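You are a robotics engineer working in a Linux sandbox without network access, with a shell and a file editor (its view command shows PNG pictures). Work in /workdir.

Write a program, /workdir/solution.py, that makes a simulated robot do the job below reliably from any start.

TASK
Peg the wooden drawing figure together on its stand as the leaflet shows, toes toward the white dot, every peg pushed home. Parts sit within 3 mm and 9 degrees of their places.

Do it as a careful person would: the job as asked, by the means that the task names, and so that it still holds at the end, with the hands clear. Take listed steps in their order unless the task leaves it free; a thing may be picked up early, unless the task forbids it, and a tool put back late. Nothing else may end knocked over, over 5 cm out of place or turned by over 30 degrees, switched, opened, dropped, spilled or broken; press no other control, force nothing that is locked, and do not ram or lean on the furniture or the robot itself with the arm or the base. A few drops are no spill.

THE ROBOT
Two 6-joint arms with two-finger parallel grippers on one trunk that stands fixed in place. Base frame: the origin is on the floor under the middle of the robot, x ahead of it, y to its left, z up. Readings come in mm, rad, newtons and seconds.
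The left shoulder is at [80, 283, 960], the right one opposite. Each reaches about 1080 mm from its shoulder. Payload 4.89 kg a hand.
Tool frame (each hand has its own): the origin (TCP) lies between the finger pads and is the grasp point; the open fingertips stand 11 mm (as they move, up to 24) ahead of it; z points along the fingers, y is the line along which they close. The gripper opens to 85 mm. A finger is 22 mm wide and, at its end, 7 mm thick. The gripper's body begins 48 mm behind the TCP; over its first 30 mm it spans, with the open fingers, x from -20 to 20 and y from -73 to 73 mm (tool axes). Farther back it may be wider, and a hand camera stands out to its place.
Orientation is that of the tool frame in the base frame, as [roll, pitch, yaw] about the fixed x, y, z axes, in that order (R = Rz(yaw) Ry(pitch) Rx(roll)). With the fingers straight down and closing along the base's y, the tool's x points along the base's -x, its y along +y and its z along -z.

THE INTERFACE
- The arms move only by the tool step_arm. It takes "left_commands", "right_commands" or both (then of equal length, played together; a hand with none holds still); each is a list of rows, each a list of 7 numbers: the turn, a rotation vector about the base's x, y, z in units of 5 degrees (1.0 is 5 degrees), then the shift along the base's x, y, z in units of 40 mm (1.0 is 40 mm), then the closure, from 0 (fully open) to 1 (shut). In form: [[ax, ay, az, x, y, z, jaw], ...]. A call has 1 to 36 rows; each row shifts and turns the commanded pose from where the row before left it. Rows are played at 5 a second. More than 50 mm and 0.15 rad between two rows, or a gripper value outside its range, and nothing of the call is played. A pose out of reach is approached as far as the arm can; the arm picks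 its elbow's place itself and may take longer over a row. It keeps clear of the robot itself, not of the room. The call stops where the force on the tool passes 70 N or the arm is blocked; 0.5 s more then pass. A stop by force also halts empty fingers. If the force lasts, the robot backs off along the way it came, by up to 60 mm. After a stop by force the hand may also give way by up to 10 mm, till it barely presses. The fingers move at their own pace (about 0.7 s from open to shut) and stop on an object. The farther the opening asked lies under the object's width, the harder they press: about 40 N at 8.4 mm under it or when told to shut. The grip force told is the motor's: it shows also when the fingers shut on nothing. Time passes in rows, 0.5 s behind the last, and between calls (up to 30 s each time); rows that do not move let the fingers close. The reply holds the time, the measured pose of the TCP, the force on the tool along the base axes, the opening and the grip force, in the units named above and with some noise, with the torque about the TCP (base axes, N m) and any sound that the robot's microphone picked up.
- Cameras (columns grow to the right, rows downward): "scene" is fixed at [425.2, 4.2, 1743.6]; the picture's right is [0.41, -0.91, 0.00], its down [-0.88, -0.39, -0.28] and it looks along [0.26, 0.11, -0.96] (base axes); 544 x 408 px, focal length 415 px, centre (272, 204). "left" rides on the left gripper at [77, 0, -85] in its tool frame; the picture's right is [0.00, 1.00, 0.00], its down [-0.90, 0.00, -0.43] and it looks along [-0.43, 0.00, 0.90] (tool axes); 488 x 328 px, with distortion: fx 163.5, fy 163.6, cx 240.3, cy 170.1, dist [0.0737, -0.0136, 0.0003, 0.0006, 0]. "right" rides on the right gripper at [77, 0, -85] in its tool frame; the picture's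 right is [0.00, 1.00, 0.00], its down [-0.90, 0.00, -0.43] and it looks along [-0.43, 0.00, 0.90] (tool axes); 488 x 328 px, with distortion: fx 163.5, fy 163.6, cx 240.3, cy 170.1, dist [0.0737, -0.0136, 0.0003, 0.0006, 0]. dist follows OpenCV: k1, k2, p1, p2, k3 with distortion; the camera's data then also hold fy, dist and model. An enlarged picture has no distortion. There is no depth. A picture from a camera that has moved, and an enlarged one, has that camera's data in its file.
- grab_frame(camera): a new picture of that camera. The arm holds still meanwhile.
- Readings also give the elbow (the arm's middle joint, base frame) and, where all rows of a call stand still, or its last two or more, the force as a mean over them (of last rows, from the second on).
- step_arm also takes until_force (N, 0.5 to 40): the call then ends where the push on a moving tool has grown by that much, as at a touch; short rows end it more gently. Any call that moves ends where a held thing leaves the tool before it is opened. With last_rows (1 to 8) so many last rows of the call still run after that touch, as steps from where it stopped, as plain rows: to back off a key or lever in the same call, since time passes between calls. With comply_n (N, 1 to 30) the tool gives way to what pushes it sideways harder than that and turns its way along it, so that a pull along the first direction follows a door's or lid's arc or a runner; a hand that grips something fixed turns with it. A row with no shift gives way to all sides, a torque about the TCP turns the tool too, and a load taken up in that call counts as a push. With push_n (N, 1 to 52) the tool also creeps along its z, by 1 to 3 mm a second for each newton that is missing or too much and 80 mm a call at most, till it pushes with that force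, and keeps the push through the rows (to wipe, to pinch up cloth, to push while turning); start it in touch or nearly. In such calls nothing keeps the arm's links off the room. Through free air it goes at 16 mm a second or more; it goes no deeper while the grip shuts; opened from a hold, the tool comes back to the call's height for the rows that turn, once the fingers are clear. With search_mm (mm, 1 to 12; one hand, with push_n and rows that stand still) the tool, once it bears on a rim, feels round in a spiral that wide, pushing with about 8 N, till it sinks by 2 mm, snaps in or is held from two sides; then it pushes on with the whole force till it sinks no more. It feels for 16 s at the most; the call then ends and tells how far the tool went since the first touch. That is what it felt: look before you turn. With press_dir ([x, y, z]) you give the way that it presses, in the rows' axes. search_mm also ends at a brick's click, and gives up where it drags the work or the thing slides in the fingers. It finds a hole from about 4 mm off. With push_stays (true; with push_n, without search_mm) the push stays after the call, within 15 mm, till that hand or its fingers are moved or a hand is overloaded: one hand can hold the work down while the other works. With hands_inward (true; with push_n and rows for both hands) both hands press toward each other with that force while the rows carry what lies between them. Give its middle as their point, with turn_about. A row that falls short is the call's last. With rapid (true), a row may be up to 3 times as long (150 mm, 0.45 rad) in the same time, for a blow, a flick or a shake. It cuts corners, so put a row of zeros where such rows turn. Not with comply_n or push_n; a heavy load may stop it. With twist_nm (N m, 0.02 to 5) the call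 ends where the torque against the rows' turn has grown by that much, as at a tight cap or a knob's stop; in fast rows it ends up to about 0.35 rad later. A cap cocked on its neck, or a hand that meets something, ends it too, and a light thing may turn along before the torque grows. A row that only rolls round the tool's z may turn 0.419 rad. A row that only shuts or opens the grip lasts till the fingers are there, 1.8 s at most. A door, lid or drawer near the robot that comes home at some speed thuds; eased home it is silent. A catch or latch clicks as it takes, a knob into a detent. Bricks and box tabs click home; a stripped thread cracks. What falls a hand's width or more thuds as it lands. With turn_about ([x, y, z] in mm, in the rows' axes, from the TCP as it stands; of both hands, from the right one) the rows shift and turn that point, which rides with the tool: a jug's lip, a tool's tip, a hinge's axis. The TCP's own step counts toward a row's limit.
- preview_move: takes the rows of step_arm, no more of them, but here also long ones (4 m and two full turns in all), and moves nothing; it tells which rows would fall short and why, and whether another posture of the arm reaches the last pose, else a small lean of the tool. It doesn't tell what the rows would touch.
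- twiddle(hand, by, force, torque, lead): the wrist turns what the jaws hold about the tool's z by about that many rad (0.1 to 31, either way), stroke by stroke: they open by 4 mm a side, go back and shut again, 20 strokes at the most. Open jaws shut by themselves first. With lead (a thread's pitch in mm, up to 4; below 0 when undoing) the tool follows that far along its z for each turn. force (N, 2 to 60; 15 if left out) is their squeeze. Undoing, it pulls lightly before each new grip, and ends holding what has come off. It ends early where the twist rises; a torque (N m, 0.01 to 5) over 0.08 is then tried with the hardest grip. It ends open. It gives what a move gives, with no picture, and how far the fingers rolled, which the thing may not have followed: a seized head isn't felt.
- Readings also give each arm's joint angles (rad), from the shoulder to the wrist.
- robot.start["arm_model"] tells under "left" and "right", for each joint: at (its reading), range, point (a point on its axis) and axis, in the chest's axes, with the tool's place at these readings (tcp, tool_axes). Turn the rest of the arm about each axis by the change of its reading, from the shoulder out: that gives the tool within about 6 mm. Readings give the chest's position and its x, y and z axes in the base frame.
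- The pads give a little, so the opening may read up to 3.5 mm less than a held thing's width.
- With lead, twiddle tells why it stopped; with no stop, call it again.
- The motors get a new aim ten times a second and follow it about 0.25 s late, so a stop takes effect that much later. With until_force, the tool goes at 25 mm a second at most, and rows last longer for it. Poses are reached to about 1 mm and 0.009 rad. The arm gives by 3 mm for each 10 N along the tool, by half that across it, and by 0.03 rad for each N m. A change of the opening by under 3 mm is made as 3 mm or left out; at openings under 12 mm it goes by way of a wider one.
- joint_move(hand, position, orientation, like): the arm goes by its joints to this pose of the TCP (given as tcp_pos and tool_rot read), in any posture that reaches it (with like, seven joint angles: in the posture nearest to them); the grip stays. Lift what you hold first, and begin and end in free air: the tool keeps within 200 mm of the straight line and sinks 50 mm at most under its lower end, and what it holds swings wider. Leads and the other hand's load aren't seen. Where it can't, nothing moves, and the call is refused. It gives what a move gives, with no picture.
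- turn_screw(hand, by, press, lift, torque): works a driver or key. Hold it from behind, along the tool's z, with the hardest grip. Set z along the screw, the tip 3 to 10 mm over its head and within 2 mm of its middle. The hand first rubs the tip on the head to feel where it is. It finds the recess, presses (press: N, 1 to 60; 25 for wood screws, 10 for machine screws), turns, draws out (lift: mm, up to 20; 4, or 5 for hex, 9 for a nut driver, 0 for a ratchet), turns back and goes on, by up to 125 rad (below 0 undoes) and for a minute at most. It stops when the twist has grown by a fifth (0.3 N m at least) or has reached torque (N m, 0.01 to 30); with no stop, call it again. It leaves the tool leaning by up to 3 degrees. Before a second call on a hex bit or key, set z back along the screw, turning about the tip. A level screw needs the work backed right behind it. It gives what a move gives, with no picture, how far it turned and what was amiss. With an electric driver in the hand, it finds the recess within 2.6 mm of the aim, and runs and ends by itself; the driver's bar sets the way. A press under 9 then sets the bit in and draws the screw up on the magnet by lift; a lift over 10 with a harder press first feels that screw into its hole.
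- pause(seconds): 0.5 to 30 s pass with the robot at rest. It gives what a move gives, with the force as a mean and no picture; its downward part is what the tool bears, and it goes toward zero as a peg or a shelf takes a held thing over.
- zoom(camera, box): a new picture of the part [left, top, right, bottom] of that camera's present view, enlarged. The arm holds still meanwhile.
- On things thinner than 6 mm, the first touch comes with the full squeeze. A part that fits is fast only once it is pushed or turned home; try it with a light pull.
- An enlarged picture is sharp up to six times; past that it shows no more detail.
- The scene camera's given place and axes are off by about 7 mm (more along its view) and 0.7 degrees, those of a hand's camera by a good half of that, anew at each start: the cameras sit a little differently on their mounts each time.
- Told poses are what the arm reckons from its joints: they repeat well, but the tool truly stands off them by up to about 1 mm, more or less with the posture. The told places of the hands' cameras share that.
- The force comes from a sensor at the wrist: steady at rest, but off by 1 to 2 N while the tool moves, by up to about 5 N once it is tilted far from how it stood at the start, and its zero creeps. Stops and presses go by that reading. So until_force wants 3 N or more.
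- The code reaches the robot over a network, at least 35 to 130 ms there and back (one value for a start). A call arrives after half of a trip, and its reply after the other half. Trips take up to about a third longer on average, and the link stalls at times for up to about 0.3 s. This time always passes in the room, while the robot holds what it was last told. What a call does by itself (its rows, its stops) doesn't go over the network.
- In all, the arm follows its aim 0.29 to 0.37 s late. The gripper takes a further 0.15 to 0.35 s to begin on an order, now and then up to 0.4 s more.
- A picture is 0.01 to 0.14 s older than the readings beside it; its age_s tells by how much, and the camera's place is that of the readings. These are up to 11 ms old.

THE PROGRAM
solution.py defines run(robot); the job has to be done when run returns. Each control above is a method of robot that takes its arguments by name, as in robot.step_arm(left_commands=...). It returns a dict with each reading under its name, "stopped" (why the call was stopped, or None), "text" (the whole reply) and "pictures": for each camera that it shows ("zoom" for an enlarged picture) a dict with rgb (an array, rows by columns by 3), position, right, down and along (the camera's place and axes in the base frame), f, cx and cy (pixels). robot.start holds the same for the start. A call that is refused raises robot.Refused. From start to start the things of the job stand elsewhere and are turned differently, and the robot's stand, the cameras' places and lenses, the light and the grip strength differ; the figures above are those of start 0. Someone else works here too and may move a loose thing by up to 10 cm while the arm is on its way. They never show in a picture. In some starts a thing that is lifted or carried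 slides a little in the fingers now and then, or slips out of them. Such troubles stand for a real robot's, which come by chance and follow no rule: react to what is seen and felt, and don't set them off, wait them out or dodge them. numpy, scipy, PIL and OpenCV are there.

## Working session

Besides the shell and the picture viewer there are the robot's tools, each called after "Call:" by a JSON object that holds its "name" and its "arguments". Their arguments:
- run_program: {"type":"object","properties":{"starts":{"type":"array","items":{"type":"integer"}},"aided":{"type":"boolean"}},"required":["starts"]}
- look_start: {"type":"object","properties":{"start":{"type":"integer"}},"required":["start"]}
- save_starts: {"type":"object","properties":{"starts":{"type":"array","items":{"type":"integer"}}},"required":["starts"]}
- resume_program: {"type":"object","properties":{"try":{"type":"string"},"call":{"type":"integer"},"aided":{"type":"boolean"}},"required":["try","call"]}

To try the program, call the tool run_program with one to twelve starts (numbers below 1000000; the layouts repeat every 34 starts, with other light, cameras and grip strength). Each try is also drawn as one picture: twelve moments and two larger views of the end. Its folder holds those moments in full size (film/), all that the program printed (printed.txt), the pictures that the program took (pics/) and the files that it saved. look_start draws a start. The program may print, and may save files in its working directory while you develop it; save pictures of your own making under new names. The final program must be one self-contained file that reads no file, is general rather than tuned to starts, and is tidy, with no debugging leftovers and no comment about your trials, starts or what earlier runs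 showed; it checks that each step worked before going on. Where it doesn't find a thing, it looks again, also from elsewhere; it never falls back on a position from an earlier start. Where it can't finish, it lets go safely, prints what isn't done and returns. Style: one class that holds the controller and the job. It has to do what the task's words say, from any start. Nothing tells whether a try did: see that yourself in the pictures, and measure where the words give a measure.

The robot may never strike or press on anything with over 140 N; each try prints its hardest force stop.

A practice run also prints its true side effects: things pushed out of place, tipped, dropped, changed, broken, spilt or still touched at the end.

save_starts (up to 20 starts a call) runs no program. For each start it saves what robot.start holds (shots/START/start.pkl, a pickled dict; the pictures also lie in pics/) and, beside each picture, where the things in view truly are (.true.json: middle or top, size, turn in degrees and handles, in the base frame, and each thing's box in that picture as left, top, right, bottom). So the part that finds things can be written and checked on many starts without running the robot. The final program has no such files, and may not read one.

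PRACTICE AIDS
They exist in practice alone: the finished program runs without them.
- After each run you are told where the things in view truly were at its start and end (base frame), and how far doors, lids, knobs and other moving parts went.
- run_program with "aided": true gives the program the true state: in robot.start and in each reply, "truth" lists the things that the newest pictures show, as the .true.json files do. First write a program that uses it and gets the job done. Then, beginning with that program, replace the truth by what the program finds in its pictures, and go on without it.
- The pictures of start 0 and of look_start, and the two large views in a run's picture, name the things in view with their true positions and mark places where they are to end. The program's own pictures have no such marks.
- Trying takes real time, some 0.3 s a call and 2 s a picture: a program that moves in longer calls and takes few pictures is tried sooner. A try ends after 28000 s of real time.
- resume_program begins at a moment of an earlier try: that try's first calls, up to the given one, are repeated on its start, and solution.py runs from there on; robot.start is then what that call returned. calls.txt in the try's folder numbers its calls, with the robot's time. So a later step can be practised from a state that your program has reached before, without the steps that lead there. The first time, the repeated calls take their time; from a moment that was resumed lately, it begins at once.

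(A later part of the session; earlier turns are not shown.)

```bash
cd /workdir; for s in 3 9 6; do echo == $s; for v in old big both staged search; do echo -n "$v: "; grep " $v " runs/021_start$s/log.txt | awk '{printf "%s ",$4}'; echo; done; grep " push " runs/021_start$s/log.txt | sed 's/.* \(\S*\)\].*/\1/' | tr '\n' ' '; echo; done; grep -v "push\|look\|held\|sight" runs/021_start3/log.txt | cut -d' ' -f3- | cut -c1-260 | head -17
```

```text
== 3
old: OK BAD BAD OK OK OK 
big: OK BAD OK BAD OK BAD 
both: OK BAD BAD OK OK OK 
staged: OK BAD OK OK OK OK 
search: OK BAD BAD BAD OK OK 
1.0 1.0 1.0 1.1 8.0 6.4 4.7 0.7 0.9 0.9 2.1 4.5 2.2 2.6 1.1 1.1 
== 9
old: OK OK OK OK OK OK 
big: OK OK OK OK OK BAD 
both: OK OK OK OK OK OK 
staged: OK OK OK OK OK OK 
search: OK OK OK OK OK OK 
0.8 0.8 0.8 0.8 0.7 0.7 0.8 2.8 0.8 0.8 0.7 0.8 0.7 0.8 0.7 1.2 1.4 1.4 1.4 1.7 2.1 2.2 2.2 
== 6
old: OK BAD BAD OK OK OK 
big: OK OK OK OK OK OK 
both: OK OK OK OK OK OK 
staged: OK OK OK OK OK OK 
search: OK OK OK OK OK OK 
1.0 1.2 1.4 2.4 0.7 0.8 1.0 1.2 1.2 1.0 1.5 1.1 2.2 1.2 1.1 0.9 1.1 3.8 1.0 1.0 1.0 0.9 
GRIP foot at[737 28 754] t0>0 l15/w15/d5/x-0=3.6
old OK  [-1.0 -1.0] [0.1 -0.0 0.2 -0.0 -0.5 6.2] stand [0.1 -1.5 -2.2] F [-0.4 0.4 -0.6] [-0.4 -0.2 -0.0] [-0.1 0.7 0.1]
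big OK  [1.0 -1.0] [0.3 -0.3 0.5 0.3 -0.4 6.8] stand [-0.2 4.5 -3.8] F [1.8 -1.5 1.2] [-0.4 -1.0 0.3] [0.4 -0.1 1.2]
both OK  [1.0 1.0] [-0.2 0.4 0.1 0.7 0.3 5.7] stand [-0.2 2.5 3.3] F [2.0 1.2 0.7] [0.6 0.4 0.2] [-0.7 -0.1 0.9]
staged OK  [-1.0 -1.0] [0.1 -0.2 0.3 0.0 -0.4 6.3] stand [-0.3 -2.8 -1.9] F [-0.4 0.2 -0.1] [-0.0 -0.7 -0.2] [0.1 0.2 1.5] F0 [-1.0 -1.3 -1.7] F6 [-0.1 -0.5 -0.3] F-1 [-0.2 -0.1 -0.2] F-1 [0.5 0.4 0.6] F-1 [-0.6 0.1 -0.5] F-0 [0.1 0.1 0.6] F-0
old BAD [1.0 1.0] [1.0 1.1 0.4 1.2 2.0 11.0] stand [-0.0 0.0 0.0] F [-0.9 0.0 6.7] [0.2 0.4 -0.2] [-0.6 0.2 4.9]
big BAD [1.0 1.0] [0.2 0.4 0.3 -0.8 3.2 9.1] stand [-0.2 4.1 0.4] F [-0.2 3.0 6.7] [-0.3 -0.1 -0.2] [-1.5 -1.0 3.5]
both BAD [-1.0 -1.0] [0.9 -0.0 0.1 -1.0 -2.2 9.5] stand [-0.1 -1.8 -0.7] F [-4.2 0.0 5.1] [0.5 -0.3 -0.8] [-1.0 -0.3 3.4]
staged BAD [1.0 -1.0] [0.8 0.7 -0.1 -1.3 -2.1 10.1] stand [0.2 3.7 -0.3] F [-3.7 3.5 25.8] [0.6 0.0 0.2] [-0.3 -1.0 1.3] F5 [-2.0 0.4 0.7] F10 [1.1 -1.4 -0.6] F14 [0.2 0.9 -0.9] F8 [-0.8 -0.3 0.6] F4 [0.0 -0.4 1.9] F10 [-0.3 0.2 4.2] F26
search BAD [-1.1 0.5] [-1.1 -1.3 0.8 -1.5 -3.0 8.8] stand [0.0 4.1 2.1] F [3.2 3.6 7.3] None
old BAD [-1.0 -1.0] [0.3 0.4 0.7 -1.9 -1.1 10.6] stand [0.0 0.5 0.2] F [-2.8 1.2 11.0] [-0.2 -0.4 -0.3] [-0.5 -0.9 4.9]
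big OK  [-1.0 -1.0] [0.2 -0.3 0.1 -1.9 -2.9 8.0] stand [0.0 -0.8 -1.1] F [-4.1 -1.6 7.2] [0.5 0.1 -0.0] [-1.8 -0.5 2.7]
both BAD [1.0 1.0] [0.7 0.8 0.3 -1.4 -0.0 11.1] stand [0.1 2.7 2.8] F [3.9 2.6 9.1] [0.2 0.6 -0.3] [-2.2 -1.5 4.8]
staged OK  [1.0 -1.0] [0.4 0.0 -0.1 -1.5 -2.3 6.5] stand [0.1 4.3 -0.4] F [-0.8 0.0 1.8] [-0.0 0.3 -0.4] [-0.1 -0.3 0.3] F-0 [-0.9 0.4 0.3] F-1 [-0.1 -0.0 -0.5] F-0 [0.4 0.3 -0.6] F-0 [-0.3 0.2 0.6] F0 [-0.0 0.1 0.1] F0 [-0.0 -0.0 1.3] F2
old OK  [1.0 -1.0] [0.2 -0.6 0.4 -1.3 -1.4 6.5] stand [0.1 3.0 -0.5] F [-0.4 0.3 0.1] [-0.0 0.3 -0.5] [-0.1 0.1 0.9]
big BAD [-1.0 -1.0] [2.1 -2.1 0.5 -1.3 -1.0 10.9] stand [0.4 -2.7 -2.6] F [-0.7 0.2 0.4] [-0.5 0.0 -0.1] [0.0 -0.4 3.6]
both OK  [-1.0 -1.0] [-0.2 -0.1 0.3 -0.1 -0.6 4.1] stand [0.3 -3.0 -2.9] F [-0.7 -0.3 0.0] [0.3 -0.1 0.0] [-0.6 -0.5 -0.4]
```

```bash
cd /workdir; wc -l dev/p[1-9]_*.py; ls runs | tail -12; cat solution.py
```

```text
   286 dev/p1_geometry.py
   166 dev/p2_arm.py
   290 dev/p3_vision.py
   251 dev/p4_survey.py
   432 dev/p5_robot.py
   124 dev/p6_plan.py
   514 dev/p7_job.py
  2063 total
019_start17
019_start6
019_start7
020_start1
020_start17
020_start3
020_start6
020_start7
020_start9
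021_start3
021_start6
021_start9
import sys; sys.path.insert(0,'/workdir/dev')
from exp_hook import *
def run(robot):
    go(robot)
```

```bash
cd /workdir; cat dev/p7_job.py
```

```text
    # ------------------------------------------------------------ close looks

    def eye(self, hand):
        return (self.tool(hand) @ self.mount(hand))[:3, 3]

    def close_up(self, hand, bodies, around=None, within=45.0, margin=10.0, most=2):
        """A picture of the bodies, or of as much of them as lies so near to the point around."""
        points = np.concatenate([apply(body.T, thinned(body.shape.skin, 5)) for body in bodies])
        if around is not None:
            points = points[norm(points - around) < within]
        return self.photo(hand, (points[:, None] + margin * np.r_[np.eye(3), -np.eye(3)]).reshape(-1, 3), 6.0, most)

    def go_and_watch(self, hand, targets, axis, subjects, good=(), tried=(), distances=(150, 200, 270), steep=0.35):
        """Takes the camera to where it sees the targets from the side of the axis.

        The new view is to add most to the good views, and to be none of the tried ones over again.
        """
        centre = targets.mean(0)
        spots = grid(rad(np.arange(0, 360, 15)), rad([5, 17, 30, 43, 58]), distances)
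        ways = bearing(spots[:, 0], spots[:, 1])
        eyes = centre + spots[:, 2:] * ways
        knowledge = (np.eye(3) - ways[:, :, None] * ways[:, None]) * (distances[0] / spots[:, 2, None, None]) ** 2
        for way in (unit(view.T[:3, 3] - centre) for view in good):
            knowledge += np.eye(3) - np.outer(way, way)
        costs = np.sqrt(np.trace(inv(knowledge + 0.05 * np.eye(3)), axis1=1, axis2=2)) * (1.2 if good else 0.2)
        for view in tried:
            costs += 4 * ramp(angle_between(ways, view.T[:3, 3] - centre), rad(40), rad(20))
        costs += 2 * (ways @ axis - steep) ** 2 + 1.5 * ramp(eyes[:, 2] - self.table, 110, 60)
        other = OTHER[hand]
        costs += 2.5 * (sight_clearance(eyes, targets, *arm_balls(other, self.joints(other), self.gap(other))) < 0.5).mean(1)
        tree = self.room(without=subjects).cloud.coarse
        lines = centre + np.linspace(0.15, 1, 40)[:, None] * (eyes - centre)[:, None]
        costs += 1.5 * ramp(tree.query(lines, distance_upper_bound=10)[0].min(1), 10, 3)
        roomy = tree.query(eyes, distance_upper_bound=50)[0] > 40
        keep = np.argsort(costs + 9 * ~roomy + 2 * ramp(norm(eyes - [60, 420 * SIDE[hand], 960]), 950, 1100))[:150]
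        return self.go_to_first(hand, self.vantages(hand, eyes[keep], costs[keep], targets, (0, -22, 22), self.gap(hand))[0], 14)

    def carried_by(self, body):
        """The body and all of the figure that rests on it."""
        bodies = [body]
        for other in self.figure[1:]:
            if any(among(parent, bodies) for parent in other.parents):
                bodies.append(other)
        return bodies

    def play_in_figure(self, shifts=1.5):
        """For fit: how the stand may slide, and how each part may wobble on its peg."""
        groups = [(self.figure, leeway([0.1, 0.1, 0.3], [shifts, shifts, 0.6]), ORIGIN)]
        below_hips = ("foot", "shin", "thigh")
        for body in self.figure[1:]:
            bodies = [one for one in self.carried_by(body) if (one.kind in below_hips) == (body.kind in below_hips)]
            aside = 1.0 if body.kind == "pelvis" else 0.2
            turns = [0.7, 0.7, 0.01 if body.shape.fold == 0 else 2.5 if body.kind in ("chest", "hand") else 0.7]
            groups.append((bodies, leeway(turns, [aside, aside, 0.3], body.T[:3, :3]), ORIGIN))
        return groups

    def fit_scene(self, views, part, turns=3.0, shifts=1.5, reaches=(4, 3, 2, 1.5, 1, 0.7, 0.5)):
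        """Fits the figure and one more part to the views; the first view sets the frame."""
        fit(self.play_in_figure() + [loosely(part, turns, shifts)], views, reaches, self.bodies(),
            [([view], leeway(0.08, 0.7)) for view in views[1:]])

    def held_part(self, hand):
        """The part in the hand, at its present pose."""
        part, seat = self.held[hand]
        part.T = self.tool(hand) @ seat
        return part

    def note_seat(self, hand):
        part = self.held[hand][0]
        self.held[hand] = (part, inv(self.tool(hand)) @ part.T)

    def find_in_hand(self, grip, views):
        """Fits the held part to the views, also where it has slid or turned between the pads."""
        part, tool = self.held_part(grip.hand), self.tool(grip.hand)
        if self.gap(grip.hand) < 3:
            raise Setback(f"the {part.kind} slipped out of the {grip.hand} hand")
        group, before = ([part], leeway([3, 6, 3], [2, 0.5, 2], tool[:3, :3]), grip.hold.contact), part.T
        fit([group], views, (3, 2, 1.5, 1, 0.7), self.bodies())
        found = [(match(part, views, self.bodies(), 0.5), part.T)]
        if found[0][0] < 0.6:
            for turn, x, z in grid(rad(np.r_[-80:81:10]), (-6, 0, 6), (-5, 0, 5, 10)):
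                if abs(turn) + np.hypot(x, z) / 10 < 1.5:
                    twist = np.r_[turn * tool[:3, 1], tool[:3, :3] @ [x, 0, z]]
                    part.T = nudged(before, twist, point(before, grip.hold.contact))
                    fit([group], views, (3.5, 2.5, 1.5, 1), self.bodies())
                    found.append((match(part, views, self.bodies(), 0.5) - 0.12, part.T))
        sureness, part.T = max(found, key=lambda entry: entry[0])
        if sureness < 0.3:
            part.T = before
        self.note_seat(grip.hand)
        return sureness

    # ------------------------------------------------------------ taking and leaving

    def roomy_opening(self, grip, tool):
        """The opening that leaves the fingers most room at this pose of the tool, both inside and out."""
        room, q = self.room(without=[grip.part]), inverse(grip.hand, tool @ shift(-np.outer([0, 10, 25], Z)))[0]
        openings = np.minimum(grip.hold.width + np.array([16, 12, 9, 7, PLAY]), OPEN)
        outside = np.array([self.clearance(grip.hand, q, opening, room).min() for opening in openings])
        return openings[np.argmax(outside > np.minimum(outside.max() - 0.3, (openings - grip.hold.width) / 2))]

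    def take(self, grip):
        """Picks the part up, after a look whether it is still there."""
        hand, part, hold = grip.hand, grip.part, grip.hold
        part.T = grip.source
        opening = self.roomy_opening(grip, part.T @ hold.tool)
        self.travel(OTHER[hand], PARKED)
        if self.gap(hand) > opening + 3:
            self.set_fingers(hand, opening)
        self.travel(hand, inverse(hand, part.T @ hold.tool @ shift(-BACK_OFF * Z))[0])
        self.set_fingers(hand, opening)
        self.rest()
        view = self.close_up(hand, [part])
        fit([loosely(part, 2, 1)], [view], (2, 1.5, 1, 0.7), self.bodies())
        met, seen = evidence(part, [view], self.bodies(), 0.6)[0]
        self.log("look", part, view, met / (seen + 5), grip.source)
        if met < 0.45 * (seen - 10) and norm(middle(part) - self.doubted) > 3:
            self.doubted = middle(part)
            self.lose(part)
            raise Setback(f"the {part.kind} is not where it was")
        goal = part.T @ hold.tool
        back_off = goal @ shift(-BACK_OFF * Z)
        self.arrive(hand, back_off)
        blocked = self.line(hand, goal, 6, until_force=5)
        if not blocked:
            self.arrive(hand, goal)
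            self.set_fingers(hand, 0)
            self.rest()
        if blocked or not -4.5 < self.gap(hand) - hold.width < 2.5 or self.gap(hand) < 3:
            self.log("miss", blocked, self.gap(hand), hold.width)
            self.set_fingers(hand, max(opening, self.gap(hand) + PLAY))
            self.line(hand, back_off, 8)
            self.lose(part)
            raise Setback(f"the {hand} hand did not get hold of the {part.kind}")
        self.forget(part)
        self.held[hand], self.grip = (part, inv(self.tool(hand)) @ part.T), grip
        if self.line(hand, shift(LIFT * Z) @ self.tool(hand), 5):
            raise Setback(f"the {part.kind} could not be lifted")

    def lose(self, part):
        self.forget(part)
        self.last_seen.append(middle(part))

    def carry(self, grip):
        """Brings the held part to over its target; if it has slid on the way, the target is chosen anew."""
        hand, room = grip.hand, self.room()
        for _ in range(3):
            seat = self.held[hand][1]
            q, slack = inverse(hand, shift(np.outer([45, 32, LIFT], grip.site.way_out)) @ grip.target @ inv(seat))
            roomy = (slack > 0.05) & (self.clearance(hand, q, self.gap(hand), room, self.load(hand)) > 8)
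            self.travel(hand, q[roomy.argmax() if roomy.any() else -1])
            self.rest()
            view = self.close_up(hand, [self.held_part(hand)], margin=14)
            sureness = self.find_in_hand(grip, [view])
            self.log("held", grip.part, view, sureness, self.tool(hand) @ seat)
            if self.sits_as_planned(grip):
                return
            again = self.best_grip(grip.part, None, grip.site, self.present_hold(grip))
            if not np.isfinite(again.cost):
                break
            grip.hold, grip.target = again.hold, again.target
        raise Setback(f"the {grip.part.kind} has slid too far in the fingers")

    def sits_as_planned(self, grip):
        change = grip.hold.tool @ self.held[grip.hand][1]
        return norm(turn_between(np.eye(4), change)) < rad(7) and norm(point(change, grip.hold.contact) - grip.hold.contact) < 3

    def present_hold(self, grip):
        """The one way in which the part is held now, for each hand's list of holds."""
        holds, seat = HOLDS[grip.part.kind][:1].copy(), self.held[grip.hand][1]
        holds[0] = inv(seat), self.gap(grip.hand) + 0.5, point(inv(seat), point(inv(grip.hold.tool), grip.hold.contact)), 0
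        return {grip.hand: holds, OTHER[grip.hand]: holds[:0]}

    def let_go(self, grip):
        hand = grip.hand
        self.held_part(hand)
        self.set_fingers(hand, self.roomy_opening(grip, self.tool(hand)))
        self.held[hand] = None
        self.line(hand, self.tool(hand) @ shift(-BACK_OFF * Z), 6)
        self.rest()

    def lay_down(self, grip):
        """Puts the held part down at the grip's target, on the board."""
        self.carry(grip)
        hand, part = grip.hand, grip.part
        goal = grip.target @ inv(self.held[hand][1])
        self.arrive(hand, shift(6 * Z) @ goal, 8)
        self.line(hand, shift(-0.8 * Z) @ goal, 1.5, until_force=3)
        self.let_go(grip)
        self.loose.append(part)
        view = self.close_up(hand, [part])
        fit([loosely(part, 6, 3)], [view], (4, 3, 2, 1, 0.7), self.bodies())
        self.log("look", part, view, match(part, [view], self.bodies(), 0.6), grip.target)
        if match(part, [view], self.bodies(), 0.6) < 0.55:
            self.lose(part)

    # ------------------------------------------------------------ pegging

    def look_at_joint(self, grip, hands):
        centre = self.socket(grip)[:3, 3] + 8 * grip.site.way_out
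        return [self.close_up(hand, self.figure + [grip.part], centre, *((45, 8, 2) if hand == grip.hand else (85, 8, 4)))
                for hand in hands]

    def socket(self, grip):
        """Where the part belongs, by the present poses of the parts that take it."""
        ways = [parent.T @ offset for parent, offset in zip(grip.parents, grip.offsets)]
        if len(ways) == 1:
            return ways[0]
        tops = [point(parent.T, parent.shape.sockets[0][:3, 3]) for parent in grip.parents]
        x = unit(tops[1] - tops[0]) * np.sign((tops[1] - tops[0]) @ ways[0][:3, 0])
        y = unit(cross(Z, x))
        return frame(np.stack([x, y, cross(x, y)], 1), np.mean(tops, 0))

    def misfit(self, grip):
        """How the part stands off its socket: sideways at the peg's tip, outward, and turned."""
        off = inv(self.socket(grip)) @ grip.part.T
        turn = angle_between(off[:3, 2], Z) if grip.part.shape.fold == 0 else norm(turn_between(np.eye(4), off))
        return norm(point(off, -PEG * Z)[:2]), off[2, 3], turn

    def sight(self, grip):
        """Measures the held part against its socket, from as many sides as it takes."""
        hand, part, watcher = grip.hand, self.held_part(grip.hand), OTHER[grip.hand]
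        socket = self.socket(grip)
        targets = apply(socket, grid((-4, 4), (-4, 4), (-1, 5, 12)))
        views = useful = self.look_at_joint(grip, [hand])
        for _ in range(3):
            if not self.go_and_watch(watcher, targets, socket[:3, 2], grip.parents, useful, views[1:]):
                break
            views = views + self.look_at_joint(grip, [watcher])
            self.find_in_hand(grip, views)
            self.fit_scene(views, part)
            self.note_seat(hand)
            scene = self.bodies() + [part]
            proofs = [sum(evidence(body, views, scene, 0.5) for body in bodies) for bodies in ([part], grip.parents)]
            good = [(proof[:, 0] > 12) & (proof[:, 0] > 0.55 * proof[:, 1]) for proof in proofs]
            useful = list(itertools.compress(views, good[0] & good[1]))
            self.log("sight", grip, views, proofs)
            rays = unit(np.array([view.T[:3, 3] for view in views]) - socket[:3, 3])
            if all(norm(cross(rays[some][:, None], rays[some])).max(initial=0) > 0.5 for some in good):
                return
        if len(views) > 1 and not good[1].any():
            self.figure_in_doubt = True
        if not any(view.hand == watcher for view in useful):
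            raise Setback(f"the {part.kind} and its hole cannot be made out")

    def seated(self, grip):
        """The tool's pose at which the held part is in its socket."""
        return self.socket(grip) @ inv(self.held[grip.hand][1])

    def measure(self, grip, what):
        """Fits the held part and the figure anew, from where the cameras are."""
        self.rest()
        part = self.held_part(grip.hand)
        views = self.look_at_joint(grip, [grip.hand, OTHER[grip.hand]])
        self.fit_scene(views, part, 2, 1)
        self.note_seat(grip.hand)
        self.log("depth", grip, views, what)

    def hook_in(self, grip):
        """Starts a foot's square peg into its sharp-edged slot.

        A corner dips in first and is drawn into the slot's corner, which sets the loose stand true to it;
        the foot is then righted against these two walls.
        """
        hand, socket, room = grip.hand, self.socket(grip), self.room(grip.hand)
        # How much of the roll and of the pitch is left, how far toward the slot's corner, and how high.
        stages = np.array([(1, 1, -1.6, 4), (1, 1, -1.6, 0), (1, 1, 1, 0), (0, 1, 1.4, 0), (0, 0, 1.8, -0.3),
                           (0, 0, 1.8, -3)])
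        rows = np.concatenate([np.linspace(a, b, 6)[1:] for a, b in zip(stages, stages[1:])])
        options = []
        for corner, steepness in itertools.product(TENON, (1, 0.6)):
            toward = np.sign(corner)
            tilts = steepness * rows[:, :2] @ [rad(11) * toward[0] * Y, -rad(7) * toward[1] * X]
            poses = socket @ shift(corner + rows[:, 2:] @ [toward, Z]) @ spin(tilts) @ shift((PEG - 1.4) * Z - corner)
            poses = poses @ inv(self.held[hand][1])
            q, slack = inverse(hand, poses)
            ease = min(self.clearance(hand, q, self.gap(hand), room).min(), 150 * slack.min(), 2 * steepness)
            options.append((ease + 0.3 * (toward[1] < 0), len(options), poses, toward))
        ease, _, poses, toward = max(options)
        self.log("hook", [round(o[0], 1) for o in options])
        if ease < 0:
            return
        self.arrive(hand, poses[0], 3)
        self.play(hand, poses[1:])
        for body in self.figure:
            body.T = shift(socket[:3, :3] @ toward * 1.6) @ body.T
        self.measure(grip, "hook")

    def push_home(self, grip):
        """Pushes the held part into its socket; if it does not go in, draws it back and tells so."""
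        hand, axis = grip.hand, self.socket(grip)[:3, 2]
        beyond = 1.6 if axis[2] > 0.95 else 0.9
        self.arrive(hand, shift((PEG + 2.5) * axis) @ self.seated(grip), 5)
        if grip.part.kind == "foot":
            self.hook_in(grip)
        for _ in range(3):
            stopped = self.line(hand, shift(-beyond * axis) @ self.seated(grip), 1.6, until_force=4)
            self.measure(grip, stopped)
            aside, out, _ = self.misfit(grip)
            if aside < 1.8 and -1.2 < out < 0.9:
                return True
            if aside > 1.8 or not 0 < out < 7:
                break
        self.line(hand, shift((LIFT - max(out, 0)) * axis) @ self.tool(hand), 3)
        return False

    def square_up(self, grip):
        """With the held part pegged in, turns the pelvis or the chest to face as the stand does."""
        if grip.part.kind not in ("pelvis", "chest", "upper arm", "forearm", "hand"):
            return
        trunk = next((body for body in self.figure if body.kind == "chest"), grip.part)
        for _ in range(3):
            across = self.stand.T[:2, :2].T @ trunk.T[:2, 0]
            turn = -np.arctan(across[1] / across[0])
            self.log("square", np.degrees(turn))
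            if abs(turn) < rad(0.6):
                break
            motion = nudged(np.eye(4), np.r_[turn * Z, 0, 0, 0], trunk.T[:3, 3])
            self.line(grip.hand, motion @ self.tool(grip.hand), 1.5)
            for body in self.carried_by(trunk):
                body.T = motion @ body.T
            self.measure(grip, "square")

    def peg_in(self, grip):
        """Brings the held part to the figure, pegs it in, lets go and checks that it sits."""
        hand, part = grip.hand, grip.part
        self.carry(grip)
        for _ in range(3):
            grip.offsets = [inv(parent.T) @ grip.target for parent in grip.parents]
            self.arrive(hand, shift(17 * grip.site.way_out) @ self.seated(grip), 8)
            self.sight(grip)
            if self.push_home(grip):
                break
            grip.target = self.socket(grip)
        else:
            raise Setback(f"the {part.kind} does not go into its hole")
        self.square_up(grip)
        seat = self.held[hand][1]
        self.let_go(grip)
        views = self.look_at_joint(grip, [hand, OTHER[hand]])
        self.fit_scene(views, part)
        aside, out, turn = self.misfit(grip)
        sureness = match(part, views, self.bodies(), 0.5)
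        self.log("seat", grip, views, sureness)
        if sureness < 0.35 or aside > 2.5 or out > 8:
            self.figure_in_doubt = True
        elif out > 1.2 or turn > rad(5):
            self.arrive(hand, part.T @ inv(seat), 5)
            self.set_fingers(hand, 0)
            self.held[hand] = (part, inv(self.tool(hand)) @ part.T)
            self.line(hand, self.seated(grip), 1.5, until_force=4)
            self.let_go(grip)
            self.figure_in_doubt = True
        if part.shape.fold == 0:
            model = grip.parents[0].T @ grip.upright
            part.T = frame((swing(model[:3, 2], part.T[:3, 2]) @ model)[:3, :3], part.T[:3, 3])
        part.parents, part.offset = grip.parents, grip.upright
        self.figure.append(part)

    # ------------------------------------------------------------ checking the figure

    def free_hands(self):
        return [hand for hand in SIDE if self.held[hand] is None]

    def follow_stand(self):
        """Makes sure where the stand is, and moves the figure with it."""
        centre, views = self.stand.T[:3, 3], []
        region = np.stack([centre[:2] - 200, centre[:2] + 200])
        for hand in (self.free_hands() * 4)[:4]:
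            self.travel(OTHER[hand], PARKED)
            if self.go_and_watch(hand, centre + 130 * CIRCLE[::4], Z, self.figure, (), views, (330, 400), steep=0.8):
                views.append(self.photo(hand, centre + 180 * CIRCLE, 3.0, 4))
                if match(self.stand, views[-1:], self.figure, 1.2) > 0.6:
                    return
                stand = find_stand(views[-1], region, centre[2])
                if stand is not None:
                    fit([loosely(stand, [0.01, 0.01, 5], [3, 3, 0.01])], views[-1:], (3, 2, 1))
                    motion = stand.T @ inv(self.stand.T)
                    for body in self.figure:
                        body.T = motion @ body.T
        if not views or match(self.stand, views, self.figure, 1.2) < 0.4:
            raise Setback("the stand cannot be made out")

    def inspect(self):
        """Looks the figure over from several sides; what is not on it any more counts as missing again."""
        self.follow_stand()
        points = np.concatenate([apply(body.T, body.shape.corners) for body in self.figure])
        targets, views = points[ConvexHull(points).vertices], []
        for hand in (self.free_hands() * 3)[:3]:
            if self.go_and_watch(hand, thinned(targets, 90), Z, self.figure, views, views, (280, 340, 400)):
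                views.append(self.close_up(hand, self.figure, most=9))
        if len(views) < 2:
            raise Setback("the figure cannot be seen from enough sides")
        fit(self.play_in_figure(), views, (5, 4, 3, 2, 1.5, 1, 0.7), self.bodies(),
            [([view], leeway(0.06, 0.5)) for view in views])
        there = [body for body in self.figure[1:] if match(body, views, self.bodies(), 0.7) > 0.4]
        gone = [body for body in self.figure[1:] if not any(among(one, there) for one in self.carried_by(body))]
        self.log("inspect", views, gone)
        self.figure = [body for body in self.figure if not among(body, gone)]
        self.last_seen += [middle(body) for body in gone[:1]]
        self.figure_in_doubt = False

    # ------------------------------------------------------------ the job

    def next_step(self):
        placed = [body.kind for body in self.figure]
        return next(((kind, parent) for kind, count, parent in STEPS if placed.count(kind) < count), None)

    def find_missing(self, needed):
        """Looks for parts that went missing; gives up only if none of the needed kind turns up."""
        while self.last_seen:
            around = self.last_seen.pop()
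            if self.missing():
                self.search(around)
        for _ in range(3):
            if needed in self.missing():
                self.search()
        if not any(part.kind == needed for part in self.loose):
            raise LookupError(f"no {needed} was found")

    def add(self, kind, parent):
        """Pegs one part of the kind into the figure, or first puts one where it can be gripped for that."""
        self.find_missing(kind)
        grip = self.choose(kind, parent)
        self.log("grip", grip)
        if np.isfinite(grip.cost):
            grip.upright = inv(grip.parents[0].T) @ grip.socket
            self.take(grip)
            self.peg_in(grip)
        else:
            detour = self.plan_detour(grip.part, grip.site)
            self.log("detour", detour)
            if detour is None:
                self.lose(grip.part)
                raise Setback(f"there is no way to grip the {kind}")
            self.take(detour)
            self.lay_down(detour)

    def put_aside(self, hand):
        """Lays down what the hand holds, if it still holds it."""
        self.rest()
        part = self.held_part(hand)
        if self.gap(hand) < 3:
            self.held[hand] = None
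            self.lose(part)
            self.figure_in_doubt |= norm(middle(part)[:2] - self.stand.T[:2, 3]) < 160
            return
        if self.figure_in_doubt:
            self.inspect()
        self.travel(OTHER[hand], PARKED)
        self.find_in_hand(self.grip, [self.close_up(hand, [self.held_part(hand)], margin=14)])
        grip = self.plan_rest(part, None, self.present_hold(self.grip))
        if grip is None:
            raise Setback(f"there is no place to put the {part.kind} down")
        self.lay_down(grip)

    def withdraw(self):
        """Gets both hands empty and out of the way."""
        for hand in SIDE:
            if self.held[hand]:
                self.put_aside(hand)
        for hand in sorted(SIDE, key=lambda one: -norm(self.tool(one)[:2, 3])):
            self.travel(hand, PARKED)

    def advance(self):
        """Does the next thing that is to do; tells whether the figure stands whole and checked."""
        if any(self.held.values()):
            self.withdraw()
        elif self.board is None:
            self.withdraw()
            self.survey(self.calibrate())
        elif self.figure_in_doubt:
            self.inspect()
        elif self.next_step():
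            self.add(*self.next_step())
        else:
            self.inspect()
            return self.next_step() is None
        return False

    def work(self):
        """Builds the figure, taking setbacks as they come, and leaves with empty hands."""
        trouble, most_placed, in_vain = None, 0, 0
        while in_vain < PATIENCE:
            try:
                if self.advance():
                    trouble = None
                    break
            except LookupError as error:
                trouble = error
                break
            except (Setback, self.robot.Refused) as error:
                trouble = error
                self.log("SETBACK", error)
            in_vain = 0 if len(self.figure) > most_placed else in_vain + 1
            most_placed = max(most_placed, len(self.figure))
            self.log("step")
        for _ in range(3):
            try:
                self.withdraw()
                break
            except (Setback, self.robot.Refused) as error:
                trouble = trouble or error
        placed = [body.kind for body in self.figure]
        left = [kind for kind, count, _ in STEPS for _ in range(count - placed.count(kind))]
        if left or trouble:
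            print(f"Not done: {', '.join(left) or 'the last check'} ({trouble or 'no way was found'}).")
        else:
            print("The figure stands whole on its stand.")


def run(robot):
    Builder(robot).work()
```

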